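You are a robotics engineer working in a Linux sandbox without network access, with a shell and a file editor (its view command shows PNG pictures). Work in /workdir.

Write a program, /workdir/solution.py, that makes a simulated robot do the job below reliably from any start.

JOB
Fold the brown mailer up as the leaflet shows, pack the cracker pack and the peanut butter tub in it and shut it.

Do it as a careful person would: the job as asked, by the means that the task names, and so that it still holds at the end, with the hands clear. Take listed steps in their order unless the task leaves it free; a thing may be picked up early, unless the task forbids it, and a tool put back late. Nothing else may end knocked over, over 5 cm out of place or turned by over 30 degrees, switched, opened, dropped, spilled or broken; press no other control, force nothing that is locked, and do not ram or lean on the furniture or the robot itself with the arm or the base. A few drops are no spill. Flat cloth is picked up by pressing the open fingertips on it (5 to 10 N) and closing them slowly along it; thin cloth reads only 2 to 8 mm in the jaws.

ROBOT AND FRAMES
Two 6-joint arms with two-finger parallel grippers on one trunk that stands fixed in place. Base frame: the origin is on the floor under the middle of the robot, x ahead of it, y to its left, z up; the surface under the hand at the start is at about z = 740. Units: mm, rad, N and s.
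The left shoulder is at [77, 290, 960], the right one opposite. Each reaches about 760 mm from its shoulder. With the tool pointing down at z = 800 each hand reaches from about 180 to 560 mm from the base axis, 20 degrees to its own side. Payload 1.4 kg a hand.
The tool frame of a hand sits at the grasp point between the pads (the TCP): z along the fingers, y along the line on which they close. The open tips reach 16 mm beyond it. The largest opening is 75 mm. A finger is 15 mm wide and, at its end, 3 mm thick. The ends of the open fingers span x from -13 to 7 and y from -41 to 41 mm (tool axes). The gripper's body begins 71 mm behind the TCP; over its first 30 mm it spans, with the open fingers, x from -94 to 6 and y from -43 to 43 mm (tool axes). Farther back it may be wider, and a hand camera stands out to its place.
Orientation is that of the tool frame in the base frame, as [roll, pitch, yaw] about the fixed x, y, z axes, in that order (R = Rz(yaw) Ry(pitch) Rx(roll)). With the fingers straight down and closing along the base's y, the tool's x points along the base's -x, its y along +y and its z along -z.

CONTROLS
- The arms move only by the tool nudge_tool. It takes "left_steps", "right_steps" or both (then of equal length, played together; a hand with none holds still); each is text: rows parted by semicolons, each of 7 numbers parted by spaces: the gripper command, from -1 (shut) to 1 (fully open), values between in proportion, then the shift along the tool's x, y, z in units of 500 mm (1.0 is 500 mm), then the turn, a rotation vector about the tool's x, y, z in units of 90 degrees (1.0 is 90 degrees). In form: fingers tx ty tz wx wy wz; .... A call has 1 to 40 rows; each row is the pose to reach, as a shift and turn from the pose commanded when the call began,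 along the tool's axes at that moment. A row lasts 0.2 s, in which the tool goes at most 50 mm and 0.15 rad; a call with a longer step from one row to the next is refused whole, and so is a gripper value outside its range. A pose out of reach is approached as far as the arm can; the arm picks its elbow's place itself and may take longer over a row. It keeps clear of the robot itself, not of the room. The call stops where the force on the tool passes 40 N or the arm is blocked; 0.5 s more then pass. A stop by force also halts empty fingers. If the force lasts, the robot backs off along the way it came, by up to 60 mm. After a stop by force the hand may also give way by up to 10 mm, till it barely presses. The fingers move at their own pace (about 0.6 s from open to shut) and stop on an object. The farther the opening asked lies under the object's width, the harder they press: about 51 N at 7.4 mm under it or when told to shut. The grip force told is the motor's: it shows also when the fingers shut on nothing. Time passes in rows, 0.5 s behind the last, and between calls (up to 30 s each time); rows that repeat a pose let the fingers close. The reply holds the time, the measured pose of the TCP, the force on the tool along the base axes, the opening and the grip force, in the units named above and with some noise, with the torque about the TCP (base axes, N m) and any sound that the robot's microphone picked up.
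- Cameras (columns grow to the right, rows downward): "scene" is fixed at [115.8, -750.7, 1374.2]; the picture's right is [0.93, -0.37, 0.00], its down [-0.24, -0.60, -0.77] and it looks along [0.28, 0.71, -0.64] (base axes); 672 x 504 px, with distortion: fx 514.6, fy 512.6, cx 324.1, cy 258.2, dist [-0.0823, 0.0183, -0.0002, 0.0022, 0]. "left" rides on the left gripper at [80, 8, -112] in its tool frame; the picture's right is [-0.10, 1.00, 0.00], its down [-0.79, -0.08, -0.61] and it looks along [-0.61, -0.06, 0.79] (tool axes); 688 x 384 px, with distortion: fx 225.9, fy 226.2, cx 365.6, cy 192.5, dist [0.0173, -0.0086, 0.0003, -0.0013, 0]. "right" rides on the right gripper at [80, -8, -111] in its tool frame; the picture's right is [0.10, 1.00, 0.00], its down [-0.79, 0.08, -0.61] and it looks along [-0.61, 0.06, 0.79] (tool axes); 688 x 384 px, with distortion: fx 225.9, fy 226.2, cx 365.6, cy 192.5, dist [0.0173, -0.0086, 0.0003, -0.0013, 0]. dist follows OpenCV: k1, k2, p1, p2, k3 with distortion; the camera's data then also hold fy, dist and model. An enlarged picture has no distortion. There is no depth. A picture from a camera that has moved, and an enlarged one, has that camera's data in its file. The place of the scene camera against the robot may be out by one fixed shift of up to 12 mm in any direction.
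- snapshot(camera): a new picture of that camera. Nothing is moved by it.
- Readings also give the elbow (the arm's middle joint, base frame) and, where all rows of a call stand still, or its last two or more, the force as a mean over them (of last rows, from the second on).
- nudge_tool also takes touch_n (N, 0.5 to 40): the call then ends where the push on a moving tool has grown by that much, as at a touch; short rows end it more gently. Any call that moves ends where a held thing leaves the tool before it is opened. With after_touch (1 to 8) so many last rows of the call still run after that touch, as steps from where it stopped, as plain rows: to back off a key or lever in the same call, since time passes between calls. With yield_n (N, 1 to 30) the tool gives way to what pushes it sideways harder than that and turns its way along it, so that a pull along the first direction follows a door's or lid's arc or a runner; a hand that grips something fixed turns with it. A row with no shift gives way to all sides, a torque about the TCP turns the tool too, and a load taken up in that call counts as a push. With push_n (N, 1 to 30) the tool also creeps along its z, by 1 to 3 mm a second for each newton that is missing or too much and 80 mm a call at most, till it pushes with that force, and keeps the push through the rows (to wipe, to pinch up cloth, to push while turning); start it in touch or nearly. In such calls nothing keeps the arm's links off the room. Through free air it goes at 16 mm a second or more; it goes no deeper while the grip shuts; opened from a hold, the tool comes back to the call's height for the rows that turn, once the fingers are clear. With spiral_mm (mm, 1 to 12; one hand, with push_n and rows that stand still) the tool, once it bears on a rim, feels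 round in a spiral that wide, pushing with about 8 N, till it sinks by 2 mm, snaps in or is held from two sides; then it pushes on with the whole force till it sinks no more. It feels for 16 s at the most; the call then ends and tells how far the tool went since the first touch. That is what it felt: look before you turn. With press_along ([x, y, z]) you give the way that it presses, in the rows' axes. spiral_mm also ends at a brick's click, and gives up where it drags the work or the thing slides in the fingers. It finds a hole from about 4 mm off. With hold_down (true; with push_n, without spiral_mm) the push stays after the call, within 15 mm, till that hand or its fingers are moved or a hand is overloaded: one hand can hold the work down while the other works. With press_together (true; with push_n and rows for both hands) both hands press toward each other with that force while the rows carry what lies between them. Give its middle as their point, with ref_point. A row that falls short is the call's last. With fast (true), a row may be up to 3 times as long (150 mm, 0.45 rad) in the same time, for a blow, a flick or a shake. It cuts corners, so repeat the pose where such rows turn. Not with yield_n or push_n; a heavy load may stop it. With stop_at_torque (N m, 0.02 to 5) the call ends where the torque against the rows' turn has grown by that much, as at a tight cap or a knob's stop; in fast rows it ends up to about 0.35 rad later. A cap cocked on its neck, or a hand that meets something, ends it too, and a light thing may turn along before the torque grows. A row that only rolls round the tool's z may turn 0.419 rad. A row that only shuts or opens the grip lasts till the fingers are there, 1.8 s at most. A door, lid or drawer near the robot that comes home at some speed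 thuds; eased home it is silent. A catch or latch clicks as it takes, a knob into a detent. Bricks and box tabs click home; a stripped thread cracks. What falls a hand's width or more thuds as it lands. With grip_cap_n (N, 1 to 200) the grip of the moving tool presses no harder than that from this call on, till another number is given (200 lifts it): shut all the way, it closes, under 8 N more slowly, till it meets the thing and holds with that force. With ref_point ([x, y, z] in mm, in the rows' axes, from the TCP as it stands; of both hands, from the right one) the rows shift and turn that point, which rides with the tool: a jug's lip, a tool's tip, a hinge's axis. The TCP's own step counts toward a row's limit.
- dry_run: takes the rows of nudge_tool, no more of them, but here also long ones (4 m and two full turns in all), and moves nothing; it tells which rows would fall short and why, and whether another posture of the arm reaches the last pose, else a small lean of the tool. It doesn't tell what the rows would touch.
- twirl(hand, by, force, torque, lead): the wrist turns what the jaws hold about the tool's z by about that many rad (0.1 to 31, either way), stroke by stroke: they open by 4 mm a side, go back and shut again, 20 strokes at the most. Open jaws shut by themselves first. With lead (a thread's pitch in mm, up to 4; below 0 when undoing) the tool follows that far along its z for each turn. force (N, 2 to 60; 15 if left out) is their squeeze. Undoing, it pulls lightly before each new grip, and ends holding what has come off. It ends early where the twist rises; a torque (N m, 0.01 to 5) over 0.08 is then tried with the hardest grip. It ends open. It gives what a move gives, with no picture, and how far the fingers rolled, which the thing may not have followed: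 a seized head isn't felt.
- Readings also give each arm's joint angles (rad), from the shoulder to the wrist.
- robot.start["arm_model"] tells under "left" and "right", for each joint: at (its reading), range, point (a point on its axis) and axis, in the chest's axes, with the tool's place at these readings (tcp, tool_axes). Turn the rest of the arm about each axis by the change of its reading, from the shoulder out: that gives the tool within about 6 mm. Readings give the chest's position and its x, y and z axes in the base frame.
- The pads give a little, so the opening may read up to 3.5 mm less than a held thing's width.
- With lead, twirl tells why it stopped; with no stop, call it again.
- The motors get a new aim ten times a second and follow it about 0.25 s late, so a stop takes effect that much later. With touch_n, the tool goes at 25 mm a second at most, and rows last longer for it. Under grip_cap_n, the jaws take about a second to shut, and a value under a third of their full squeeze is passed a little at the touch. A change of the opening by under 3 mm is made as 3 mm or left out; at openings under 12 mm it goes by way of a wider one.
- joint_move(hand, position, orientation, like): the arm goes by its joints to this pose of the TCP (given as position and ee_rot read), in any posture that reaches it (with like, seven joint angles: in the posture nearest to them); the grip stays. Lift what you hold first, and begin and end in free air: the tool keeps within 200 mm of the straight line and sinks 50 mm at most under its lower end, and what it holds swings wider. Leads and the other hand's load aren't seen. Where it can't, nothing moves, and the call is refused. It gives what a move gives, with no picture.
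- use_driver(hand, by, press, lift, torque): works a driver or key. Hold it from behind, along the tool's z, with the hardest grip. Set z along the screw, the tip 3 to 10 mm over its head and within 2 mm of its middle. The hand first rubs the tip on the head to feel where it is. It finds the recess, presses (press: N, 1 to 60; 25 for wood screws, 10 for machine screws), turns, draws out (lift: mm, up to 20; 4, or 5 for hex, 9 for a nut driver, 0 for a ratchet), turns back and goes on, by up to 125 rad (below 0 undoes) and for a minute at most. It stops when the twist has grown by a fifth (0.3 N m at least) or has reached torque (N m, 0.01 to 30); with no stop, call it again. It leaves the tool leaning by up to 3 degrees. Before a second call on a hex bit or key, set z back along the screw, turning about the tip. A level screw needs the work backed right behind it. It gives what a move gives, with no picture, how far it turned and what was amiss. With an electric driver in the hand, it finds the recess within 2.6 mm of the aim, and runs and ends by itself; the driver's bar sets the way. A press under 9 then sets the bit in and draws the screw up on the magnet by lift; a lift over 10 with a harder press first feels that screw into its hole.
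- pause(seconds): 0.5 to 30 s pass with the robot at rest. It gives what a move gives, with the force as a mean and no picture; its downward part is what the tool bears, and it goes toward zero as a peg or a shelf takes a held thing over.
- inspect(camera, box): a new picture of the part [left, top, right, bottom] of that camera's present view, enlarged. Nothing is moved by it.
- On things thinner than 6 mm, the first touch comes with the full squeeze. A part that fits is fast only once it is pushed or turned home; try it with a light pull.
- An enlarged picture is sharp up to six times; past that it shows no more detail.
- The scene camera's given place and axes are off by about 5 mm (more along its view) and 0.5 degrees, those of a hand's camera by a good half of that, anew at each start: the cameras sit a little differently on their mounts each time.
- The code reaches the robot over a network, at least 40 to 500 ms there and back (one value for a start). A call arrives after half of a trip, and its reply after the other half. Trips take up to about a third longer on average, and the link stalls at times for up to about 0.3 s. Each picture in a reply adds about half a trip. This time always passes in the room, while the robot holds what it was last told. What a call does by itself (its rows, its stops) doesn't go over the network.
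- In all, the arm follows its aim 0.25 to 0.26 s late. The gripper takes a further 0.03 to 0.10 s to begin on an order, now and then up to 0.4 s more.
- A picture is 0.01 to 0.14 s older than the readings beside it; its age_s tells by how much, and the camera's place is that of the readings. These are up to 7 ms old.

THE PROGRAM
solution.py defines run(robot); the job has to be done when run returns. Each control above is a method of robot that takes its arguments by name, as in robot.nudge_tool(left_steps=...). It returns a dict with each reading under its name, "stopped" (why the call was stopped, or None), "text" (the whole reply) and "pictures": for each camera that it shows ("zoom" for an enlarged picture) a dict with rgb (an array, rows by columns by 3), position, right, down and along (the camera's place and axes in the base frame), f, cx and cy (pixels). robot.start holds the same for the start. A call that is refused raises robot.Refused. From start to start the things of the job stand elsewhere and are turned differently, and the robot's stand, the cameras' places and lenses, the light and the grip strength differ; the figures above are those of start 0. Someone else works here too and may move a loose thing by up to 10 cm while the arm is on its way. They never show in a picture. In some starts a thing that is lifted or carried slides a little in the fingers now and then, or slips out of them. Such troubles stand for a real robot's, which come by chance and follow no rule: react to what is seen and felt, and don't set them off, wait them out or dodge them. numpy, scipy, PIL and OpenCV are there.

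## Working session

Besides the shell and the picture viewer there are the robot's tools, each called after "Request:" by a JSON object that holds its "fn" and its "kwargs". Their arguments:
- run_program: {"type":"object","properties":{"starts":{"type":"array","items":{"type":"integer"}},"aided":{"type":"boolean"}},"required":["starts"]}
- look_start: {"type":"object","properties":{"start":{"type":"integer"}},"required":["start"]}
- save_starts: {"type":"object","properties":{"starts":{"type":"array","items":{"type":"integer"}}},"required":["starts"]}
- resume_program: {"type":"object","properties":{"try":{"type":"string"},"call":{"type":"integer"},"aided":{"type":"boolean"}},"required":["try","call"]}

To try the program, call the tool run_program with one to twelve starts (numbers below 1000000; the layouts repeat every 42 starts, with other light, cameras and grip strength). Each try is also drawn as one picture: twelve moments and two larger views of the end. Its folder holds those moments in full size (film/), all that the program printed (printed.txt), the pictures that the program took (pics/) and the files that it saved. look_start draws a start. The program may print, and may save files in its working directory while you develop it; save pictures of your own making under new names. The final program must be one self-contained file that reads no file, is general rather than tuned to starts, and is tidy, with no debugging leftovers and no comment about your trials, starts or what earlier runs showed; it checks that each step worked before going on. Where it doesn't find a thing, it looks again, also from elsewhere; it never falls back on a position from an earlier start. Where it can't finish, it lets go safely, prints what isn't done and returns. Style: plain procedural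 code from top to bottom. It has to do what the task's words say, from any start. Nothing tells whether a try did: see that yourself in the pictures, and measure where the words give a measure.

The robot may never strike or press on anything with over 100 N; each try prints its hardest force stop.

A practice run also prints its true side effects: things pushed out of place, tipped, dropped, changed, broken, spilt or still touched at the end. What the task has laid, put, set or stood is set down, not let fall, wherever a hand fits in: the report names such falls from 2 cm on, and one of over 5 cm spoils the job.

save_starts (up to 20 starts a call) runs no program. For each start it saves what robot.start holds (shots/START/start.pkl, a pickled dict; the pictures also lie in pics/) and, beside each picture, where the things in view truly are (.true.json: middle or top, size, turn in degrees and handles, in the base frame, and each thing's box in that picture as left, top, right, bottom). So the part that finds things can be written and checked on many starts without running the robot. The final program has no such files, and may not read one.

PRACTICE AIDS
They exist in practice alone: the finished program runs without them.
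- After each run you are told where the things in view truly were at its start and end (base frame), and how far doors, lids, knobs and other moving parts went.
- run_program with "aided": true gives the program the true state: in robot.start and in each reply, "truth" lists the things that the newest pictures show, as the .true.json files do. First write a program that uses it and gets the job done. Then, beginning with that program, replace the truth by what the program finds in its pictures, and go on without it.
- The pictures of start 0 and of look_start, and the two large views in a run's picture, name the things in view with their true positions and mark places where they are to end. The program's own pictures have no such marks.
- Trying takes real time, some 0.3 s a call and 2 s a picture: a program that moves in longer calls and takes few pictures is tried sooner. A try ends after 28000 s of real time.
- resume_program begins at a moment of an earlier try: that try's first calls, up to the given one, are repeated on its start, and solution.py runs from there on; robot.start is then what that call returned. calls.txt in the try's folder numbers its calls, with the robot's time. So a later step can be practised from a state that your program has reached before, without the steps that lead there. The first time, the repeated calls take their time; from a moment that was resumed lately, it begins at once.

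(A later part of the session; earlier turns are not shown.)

View /tmp/a.png

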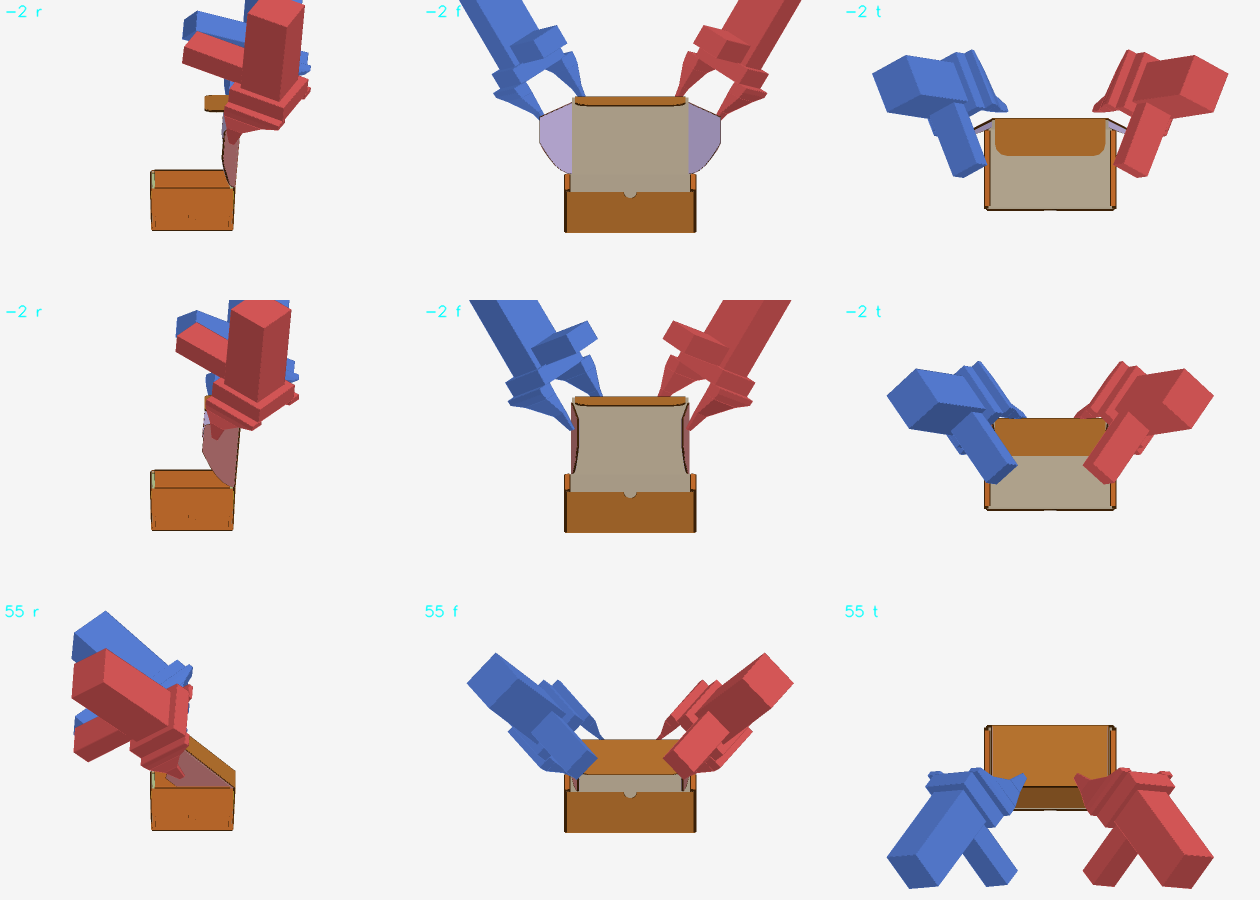

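```bash
cd /workdir; ls; wc -l src/*.py dev/*.py
```

```text
dev
pics
runs
shots
solution.py
src
start0
   58 src/a_geom.py
  140 src/b_model.py
  166 src/c_vision.py
  194 src/d_arm.py
  131 src/e_look.py
   64 src/f_hands.py
   57 src/g_survey.py
  130 src/h_walls.py
   70 src/i_roll.py
   49 src/k_lid.py
   31 dev/cal1.py
   58 dev/cal2.py
   55 dev/cal3.py
   34 dev/coll.py
   63 dev/draw.py
   46 dev/e1.py
   19 dev/head.py
  141 dev/hooks.py
  147 dev/lib0.py
   13 dev/mont.py
   16 dev/mos.py
   16 dev/rect.py
   18 dev/t_find.py
    8 dev/tips.py
   31 dev/tools.py
 1755 total
```

```bash
cd /workdir; cat src/a_geom.py src/b_model.py src/c_vision.py
```

```text
import re

import cv2
import numpy as np
from scipy.spatial.transform import Rotation

HANDS = ('left', 'right')
SIDE = {'left': 1.0, 'right': -1.0}
TABLE = 740.0
DOWN = np.diag([-1.0, 1.0, -1.0])
TIP = np.array([-3.0, 0.0, 16.0])
state = {}


# ---------------------------------------------------------------- poses

def pose(position=(0, 0, 0), rotation=np.eye(3)):
    T = np.eye(4)
    T[:3, :3], T[:3, 3] = rotation, position
    return T


def turn(axes, *degrees):
    """Rotation about the fixed axes named, in that order."""
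    return Rotation.from_euler(axes, degrees if len(axes) > 1 else degrees[0], degrees=True).as_matrix()


def spin(vector):
    return cv2.Rodrigues(np.asarray(vector, float))[0]


def rotvec(R):
    return Rotation.from_matrix(R).as_rotvec()


def inverse(T):
    return pose(-T[:3, :3].T @ T[:3, 3], T[:3, :3].T)


def carry(T, points):
    return np.asarray(points, float) @ T[:3, :3].T + T[:3, 3]


def between(A, B, t):
    return pose(A[:3, 3] + t * (B[:3, 3] - A[:3, 3]), A[:3, :3] @ spin(t * rotvec(A[:3, :3].T @ B[:3, :3])))


def apart(A, B):
    return np.linalg.norm(A[:3, 3] - B[:3, 3]), np.linalg.norm(rotvec(A[:3, :3].T @ B[:3, :3]))


def twist(T):
    return np.r_[T[:3, 3], rotvec(T[:3, :3])]


def untwist(x):
    return pose(x[:3], spin(x[3:6]))


# ---------------------------------------------------------------- the mailer
# Mailer frame: origin under the middle of the floor panel, u towards the lid, v to the left, z up.

CARD = 3.0


def both_halves(half):
    return half + [(u, -v) for u, v in half[::-1]]


def make_panels():
    """name: (parent, point on the crease, its axis, outline in the flat blank)."""
    notch = [(-134.5 + 10.5 * np.cos(a), 10.5 * np.sin(a)) for a in np.radians([15, 45, 70, 90])]
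    corner = [(304.7 + 20 * np.sin(a), 72 + 20 * np.cos(a)) for a in np.radians([0, 30, 60, 90])]
    panels = {
        'floor': (None, (0, 0), (0, 0), both_halves([(-66.5, 108.3), (66.5, 108.3)])),
        'front': ('floor', (-66.5, 0), (0, 1), both_halves(notch + [(-134.5, 105), (-66.5, 105)])),
        'back': ('floor', (66.5, 0), (0, -1), both_halves([(66.5, 105), (135.5, 105)])),
        'lid': ('back', (135.5, 0), (0, -1), both_halves([(135.5, 97), (264, 97)])),
        'flap': ('lid', (264, 0), (0, -1), both_halves([(264, 92)] + corner))}
    ear = [(68.5, 105), (68.5, 162.5), (72.5, 166.5), (117, 166.5), (129.5, 141), (132, 105)]
    inner = [(62.5, 184.1), (60.5, 250), (48, 250), (45.5, 253), (24.5, 253), (22, 250)]
    wing = [(136.5, 97), (138, 106), (143, 117), (152, 128), (165, 139), (178, 148), (191, 156), (235, 156), (256, 97)]
    for hand, s in SIDE.items():
        for name, parent, v, outline in (
                ('front ear', 'front', 105, [(-u, v) for u, v in ear]),
                ('back ear', 'back', 105, ear),
                ('outer', 'floor', 108.3, [(-67.3, 108.3), (-67.3, 177.3), (67.3, 177.3), (67.3, 108.3)]),
                ('top', hand + ' outer', 177.3, [(-62.5, 177.3), (-62.5, 184.1), (62.5, 184.1), (62.5, 177.3)]),
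                ('inner', hand + ' top', 184.1, inner + [(-u, v) for u, v in inner[::-1]]),
                ('wing', 'lid', 97, wing)):
            panels[hand + ' ' + name] = (parent, (0, s * v), (s, 0), [(a, s * b) for a, b in outline])
    return panels


PANELS = make_panels()
NAMES = list(PANELS)
SLOTS = [[(a * 21, b * 99), (a * 49, b * 99), (a * 49, b * 103.5), (a * 21, b * 103.5)] for a in (1, -1) for b in (1, -1)]


def panel_poses(folds):
    """Where each panel is in the mailer frame, for crease angles in degrees."""
    poses = {'floor': np.eye(4)}
    for name in NAMES[1:]:
        parent, point, axis, _ = PANELS[name]
        R, p = spin(np.radians(folds.get(name, 0.0)) * np.r_[axis, 0.0]), np.r_[point, CARD / 2]
        poses[name] = poses[parent] @ pose(p - R @ p, R)
    return poses


def make_rim(spacing=5.0):
    """Points along all panel rims: panel, place, outward normal, and the crease it lies on (0: a cut edge)."""
    rows = []
    for k, name in enumerate(NAMES):
        creases = [(j, PANELS[n]) for j, n in enumerate(NAMES) if j and name in (n, PANELS[n][0])]
        for loop, sign in [(PANELS[name][3], 1)] + [(slot, -1) for slot in SLOTS if k == 0]:
            loop = np.array(loop, float)
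            sign *= np.sign(cv2.contourArea(loop.astype(np.float32), oriented=True))
            for a, b in zip(loop, np.roll(loop, -1, 0)):
                length = np.linalg.norm(b - a)
                count = int(round(length / (spacing if len(loop) > 4 or length > 30 else spacing / 2)))
                normal = sign * np.array([b[1] - a[1], a[0] - b[0]]) / length
                for p in a + np.outer((np.arange(count) + 0.5) / max(count, 1), b - a):
                    on = [j for j, (_, point, axis, _) in creases
                          if abs((p - point) @ normal) < 0.2 and abs(normal @ axis) < 0.01]
                    rows.append(np.r_[k, p, normal, on[0] if on else 0])
    rows = np.array(rows)
    zeros = np.zeros((len(rows), 1))
    return rows[:, 0].astype(int), np.c_[rows[:, 1:3], zeros], np.c_[rows[:, 3:5], zeros], rows[:, 5].astype(int)


def make_sheet():
    """Map of the flat blank, 2 cells a millimetre, holding each panel's number plus one."""
    sheet = np.zeros((1100, 1100), np.uint8)
    for k, name in enumerate(NAMES):
        cv2.fillPoly(sheet, [np.int32((np.array(PANELS[name][3]) + (160, 275)) * 32)], k + 1, shift=4)
    return sheet


RIM_PANEL, RIM_POINT, RIM_NORMAL, RIM_CREASE = make_rim()
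SHEET = make_sheet()


def hangs_on(name, crease):
    return name is not None and (name == crease or hangs_on(PANELS[name][0], crease))


def first_hit(eye, points, poses, skip=None):
    """For rays from eye through points: the share of the way at which card is met, and which panel (-1: none)."""
    nearest, panel = np.full(len(points), np.inf), np.full(len(points), -1)
    for k, name in enumerate(NAMES):
        back = inverse(poses[name])
        e, ray = carry(back, eye), (points - eye) @ back[:3, :3].T
        for level in (0.3, CARD - 0.3):
            t = (level - e[2]) / np.where(np.abs(ray[:, 2]) < 1e-6, 1e-6, ray[:, 2])
            cell = np.clip((e[:2] + t[:, None] * ray[:, :2] + (160, 275)) * 2 + 0.5, 0, 1099).astype(int)
            hit = (SHEET[cell[:, 1], cell[:, 0]] == k + 1) & (t > 0) & (t < nearest)
            if skip is not None:
                hit &= skip != k
            nearest[hit], panel[hit] = t[hit], k
    return nearest, panel


def visible_edges(eye, folds):
    """The rim points that show as edges from eye: panel, place in the blank, and direction in the blank."""
    poses = panel_poses(folds)
    stack = np.array([poses[n] for n in NAMES])
    local_eye = np.array([carry(inverse(T), eye) for T in stack])[RIM_PANEL]
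    side_seen = ((local_eye - RIM_POINT) * RIM_NORMAL).sum(1) > 0
    bent = np.array([True] + [abs(folds.get(n, 0.0)) > 40 for n in NAMES[1:]])[RIM_CREASE]
    chosen, points = [], []
    for level, face_seen in ((CARD, local_eye[:, 2] > CARD), (0.0, local_eye[:, 2] < 0)):
        index = np.nonzero((face_seen | side_seen) & bent & ((RIM_CREASE == 0) | (level == 0)))[0]
        chosen.append(index)
        points.append(RIM_POINT[index] + (0, 0, level))
    chosen, points = np.concatenate(chosen), np.vstack(points)
    panel = RIM_PANEL[chosen]
    placed = np.einsum('nij,nj->ni', stack[panel, :3, :3], points) + stack[panel, :3, 3]
    share = first_hit(eye, placed, poses, skip=panel)[0]
    free = (1 - share) * np.linalg.norm(placed - eye, axis=1) < 1.0
    return panel[free], points[free], np.cross((0, 0, 1), RIM_NORMAL[chosen[free]])


# ---------------------------------------------------------------- the hand

def hand_parts(opening):
    """Corners of the convex pieces of a hand, in its tool frame."""
    def block(x, y, z):
        return [(a, b, c) for a in x for b in y for c in z]

    parts = [block((-94, 7), (-46, 46), (-72, -101)), block((-80, -8), (-35, 35), (-101, -260)),
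             block((-10, 105), (-25, 25), (-135, -100))]
    for s in (1, -1):
        def layer(x, thickness, z):
            return block(x, (s * opening / 2, s * (opening / 2 + thickness)), (z,))
        neck, root = layer((-22, 6), 7, -17), layer((-62, 7), 21, -52)
        parts += [layer((-8, 3), 3, 16) + neck, neck + root, root + layer((-94, 7), 23, -64) + layer((-94, 7), 23, -73)]
    return [np.array(part, float) for part in parts]


# ---------------------------------------------------------------- pictures

def given_pose(picture):
    axes = np.array([picture['right'], picture['down'], picture['along']]).T
    return pose(picture['position'], Rotation.from_matrix(axes).as_matrix())


def prepare(picture):
    """A picture without distortion, with its camera pose, log colours and the slopes of brightness and hue."""
    K = np.array([[picture['f'], 0, picture['cx']], [0, picture.get('fy', picture['f']), picture['cy']], [0, 0, 1.0]])
    rgb = np.ascontiguousarray(picture['rgb'])
    if picture.get('dist') is not None:
        rgb = cv2.undistort(rgb, K, np.array(picture['dist'], float))
    log = np.log(cv2.GaussianBlur(rgb.astype(np.float32), (0, 0), 0.8) + 6)
    hue = log[..., 0] - log[..., 2]
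    hidden = cv2.dilate(np.uint8(rgb.max(2) == 0), np.ones((5, 5)))
    layers = [log.mean(2), cv2.GaussianBlur(hue, (0, 0), 0.8)]
    slopes = [cv2.Sobel(a, cv2.CV_32F, dx, 1 - dx, scale=1 / 8) for a in layers for dx in (1, 0)]
    return {'rgb': rgb, 'K': K, 'pose': given_pose(picture), 'log': log, 'hue': hue,
            'hidden': hidden.astype(np.float32), 'slopes': np.dstack(slopes)}


def hide(view, parts, margin):
    """Marks the pixels covered by convex pieces, given in the camera's frame, as hidden."""
    mask = np.zeros(view['hidden'].shape, np.uint8)
    for corners in parts:
        if corners[:, 2].min() > 8:
            cv2.fillConvexPoly(mask, cv2.convexHull(np.int32(np.clip(pixels(view, corners), -9000, 9000))), 1)
    view['hidden'] = np.maximum(view['hidden'], cv2.dilate(mask, np.ones((2 * margin + 1,) * 2)))


def pixels(view, points):
    """Pixels of points given in the camera's frame."""
    p = points @ view['K'].T
    return p[..., :2] / np.maximum(p[..., 2:], 1.0)


def sample(image, where, outside=0.0):
    where = np.asarray(where, np.float32)
    grid = where if where.ndim == 3 else where[:, None]
    values = cv2.remap(image, grid, None, cv2.INTER_LINEAR, borderValue=(outside,) * 4)
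    return values if where.ndim == 3 else values[:, 0]


def edge_strength(view, where, normal):
    """From 0 to 1: how clearly the picture has an edge across normal at these pixels."""
    g = sample(view['slopes'], where)
    nx, ny = normal[:, :1], normal[:, 1:]
    across = np.hypot((g[..., 0] * nx + g[..., 1] * ny) / 0.05, (g[..., 2] * nx + g[..., 3] * ny) / 0.025)
    along = np.hypot((g[..., 0] * ny - g[..., 1] * nx) / 0.05, (g[..., 2] * ny - g[..., 3] * nx) / 0.025)
    clear = np.maximum(across - 1.5 * along, 0) ** 2
    return clear / (1 + clear) * (1 - sample(view['hidden'], where, 1.0))


def place_edges(view, edges, mailer, folds):
    """Edge points in the mailer's and the camera's frame, their pixels, and their normals in the picture."""
    panel, points, tangents = edges
    poses = panel_poses(folds)
    stack = np.array([poses[n] for n in NAMES])[panel]
    inside = np.einsum('nij,nj->ni', stack[:, :3, :3], points) + stack[:, :3, 3]
    seen = carry(mailer, inside)
    where = pixels(view, seen)
    along = pixels(view, seen + np.einsum('nij,nj->ni', stack[:, :3, :3], tangents) @ mailer[:3, :3].T) - where
    scale = np.maximum(np.linalg.norm(along, axis=1), 1e-9)
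    return inside, seen, where, along[:, ::-1] * (1, -1) / scale[:, None], np.minimum(scale, 1.5), poses


def edges_in_view(view, mailer, folds, only=None):
    edges = visible_edges(inverse(mailer)[:3, 3], folds)
    seen, where = place_edges(view, edges, mailer, folds)[1:3]
    keep = (seen[:, 2] > 20) & (sample(view['hidden'], where, 1.0) < 0.5)
    if only is not None:
        keep &= np.isin(edges[0], [NAMES.index(n) for n in only])
    return [a[keep] for a in edges]


def edge_support(view, mailer, folds, only=None, slack=1.5):
    """Edge strength met by each visible rim point, the weight of each and its panel."""
    edges = edges_in_view(view, mailer, folds, only)
    if not len(edges[0]):
        return np.zeros(0), np.zeros(0), edges[0]
    where, normal, scale = place_edges(view, edges, mailer, folds)[2:5]
    offsets = np.linspace(-slack, slack, 5)[None, :, None]
    return edge_strength(view, where[:, None] + offsets * normal[:, None], normal).max(1), scale, edges[0]


def fit_mailer(view, mailer, folds, free, prior, start, widths=(5, 3, 2, 1.3, 1), only=None):
    """Draws the mailer's rims onto the picture's edges.

    mailer is its expected pose in the camera's frame, free the creases that may change, prior the information
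    matrix of the shift, turn and crease angles (degrees). Gives the pose, the folds and the picture's information.
    """
    x = np.array(start, float)
    moved = np.array([[hangs_on(n, crease) for crease in free] for n in NAMES], float).reshape(len(NAMES), -1)
    information = np.zeros_like(prior)

    def current():
        return mailer @ untwist(x), {**folds, **{n: folds.get(n, 0.0) + d for n, d in zip(free, x[6:])}}

    for width in widths:
        edges = edges_in_view(view, *current(), only)
        if len(edges[0]) < 20:
            break
        offsets = np.arange(-3 * width - 1, 3 * width + 1.01, max(0.5, width / 6))
        for _ in range(3):
            T, now = current()
            inside, seen, where, normal, scale, poses = place_edges(view, edges, T, now)
            strength = edge_strength(view, where[:, None] + offsets[None, :, None] * normal[:, None], normal)
            bell = np.exp(-0.5 * (offsets / width) ** 2)
            belief = strength ** 2 * bell
            total = belief.sum(1) + 1e-9
            shift = belief @ offsets / total
            weight = scale * total / (total + 0.03 * bell.sum()) / (4 * (1 + 0.25 * width ** 2))
            slope = normal * np.diag(view['K'])[:2] / seen[:, 2:]
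            slope = np.c_[slope, -(slope * seen[:, :2]).sum(1) / seen[:, 2]] @ T[:3, :3]
            columns = [slope, np.cross(inside, slope)]
            for j, name in enumerate(free):
                axis = poses[name][:3, :3] @ np.r_[PANELS[name][2], 0.0]
                arm = inside - carry(poses[name], np.r_[PANELS[name][1], CARD / 2])
                columns.append((np.radians(np.cross(axis, arm) * slope).sum(1) * moved[edges[0], j])[:, None])
            J = np.hstack(columns)
            information = J.T @ (J * weight[:, None])
            x += 1.3 * np.linalg.solve(information + prior, J.T @ (weight * shift) - prior @ x)
    return *current(), information


def edge_maps(view, blur):
    """Blurred edge strength for eight directions, stacked one under the other."""
    if ('maps', blur) not in view:
        g, maps = view['slopes'], []
        for a in np.arange(8) * np.pi / 8:
            nx, ny = np.float32([np.cos(a), np.sin(a)])
            across = np.hypot((g[..., 0] * nx + g[..., 1] * ny) / 0.05, (g[..., 2] * nx + g[..., 3] * ny) / 0.025)
            along = np.hypot((g[..., 0] * ny - g[..., 1] * nx) / 0.05, (g[..., 2] * ny - g[..., 3] * nx) / 0.025)
            clear = np.maximum(across - 1.5 * along, 0) ** 2
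            strength = (clear / (1 + clear)) ** 2 * (1 - view['hidden'])
            near = cv2.GaussianBlur(cv2.dilate(strength, np.ones((3, 3))), (0, 0), blur)
            maps.append(near - cv2.GaussianBlur(near, (0, 0), 4 * blur))
        view['maps', blur] = maps
    return view['maps', blur]


def rate_poses(view, mailer, folds, changes, blur):
    """How well the rims meet edges for each change of the mailer's pose (in the mailer's frame)."""
    edges = [a[::2] for a in visible_edges(inverse(mailer)[:3, 3], folds)]
    inside, _, _, normal, scale, _ = place_edges(view, edges, mailer, folds)
    direction = np.int32(np.round(np.arctan2(normal[:, 1], normal[:, 0]) * 8 / np.pi)) % 8
    poses, score = mailer @ np.asarray(changes), np.zeros(len(changes))
    for k, image in enumerate(edge_maps(view, blur)):
        points = inside[direction == k]
        if len(points):
            seen = points @ poses[:, :3, :3].transpose(0, 2, 1) + poses[:, None, :3, 3]
            score += sample(image, pixels(view, seen)) @ scale[direction == k]
    return score


def best_few(scores, places, count, distance):
    chosen = []
    for k in np.argsort(-scores):
        if all(np.linalg.norm(places[k] - places[j]) > distance for j in chosen):
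            chosen.append(k)
            if len(chosen) == count:
                break
    return chosen
```

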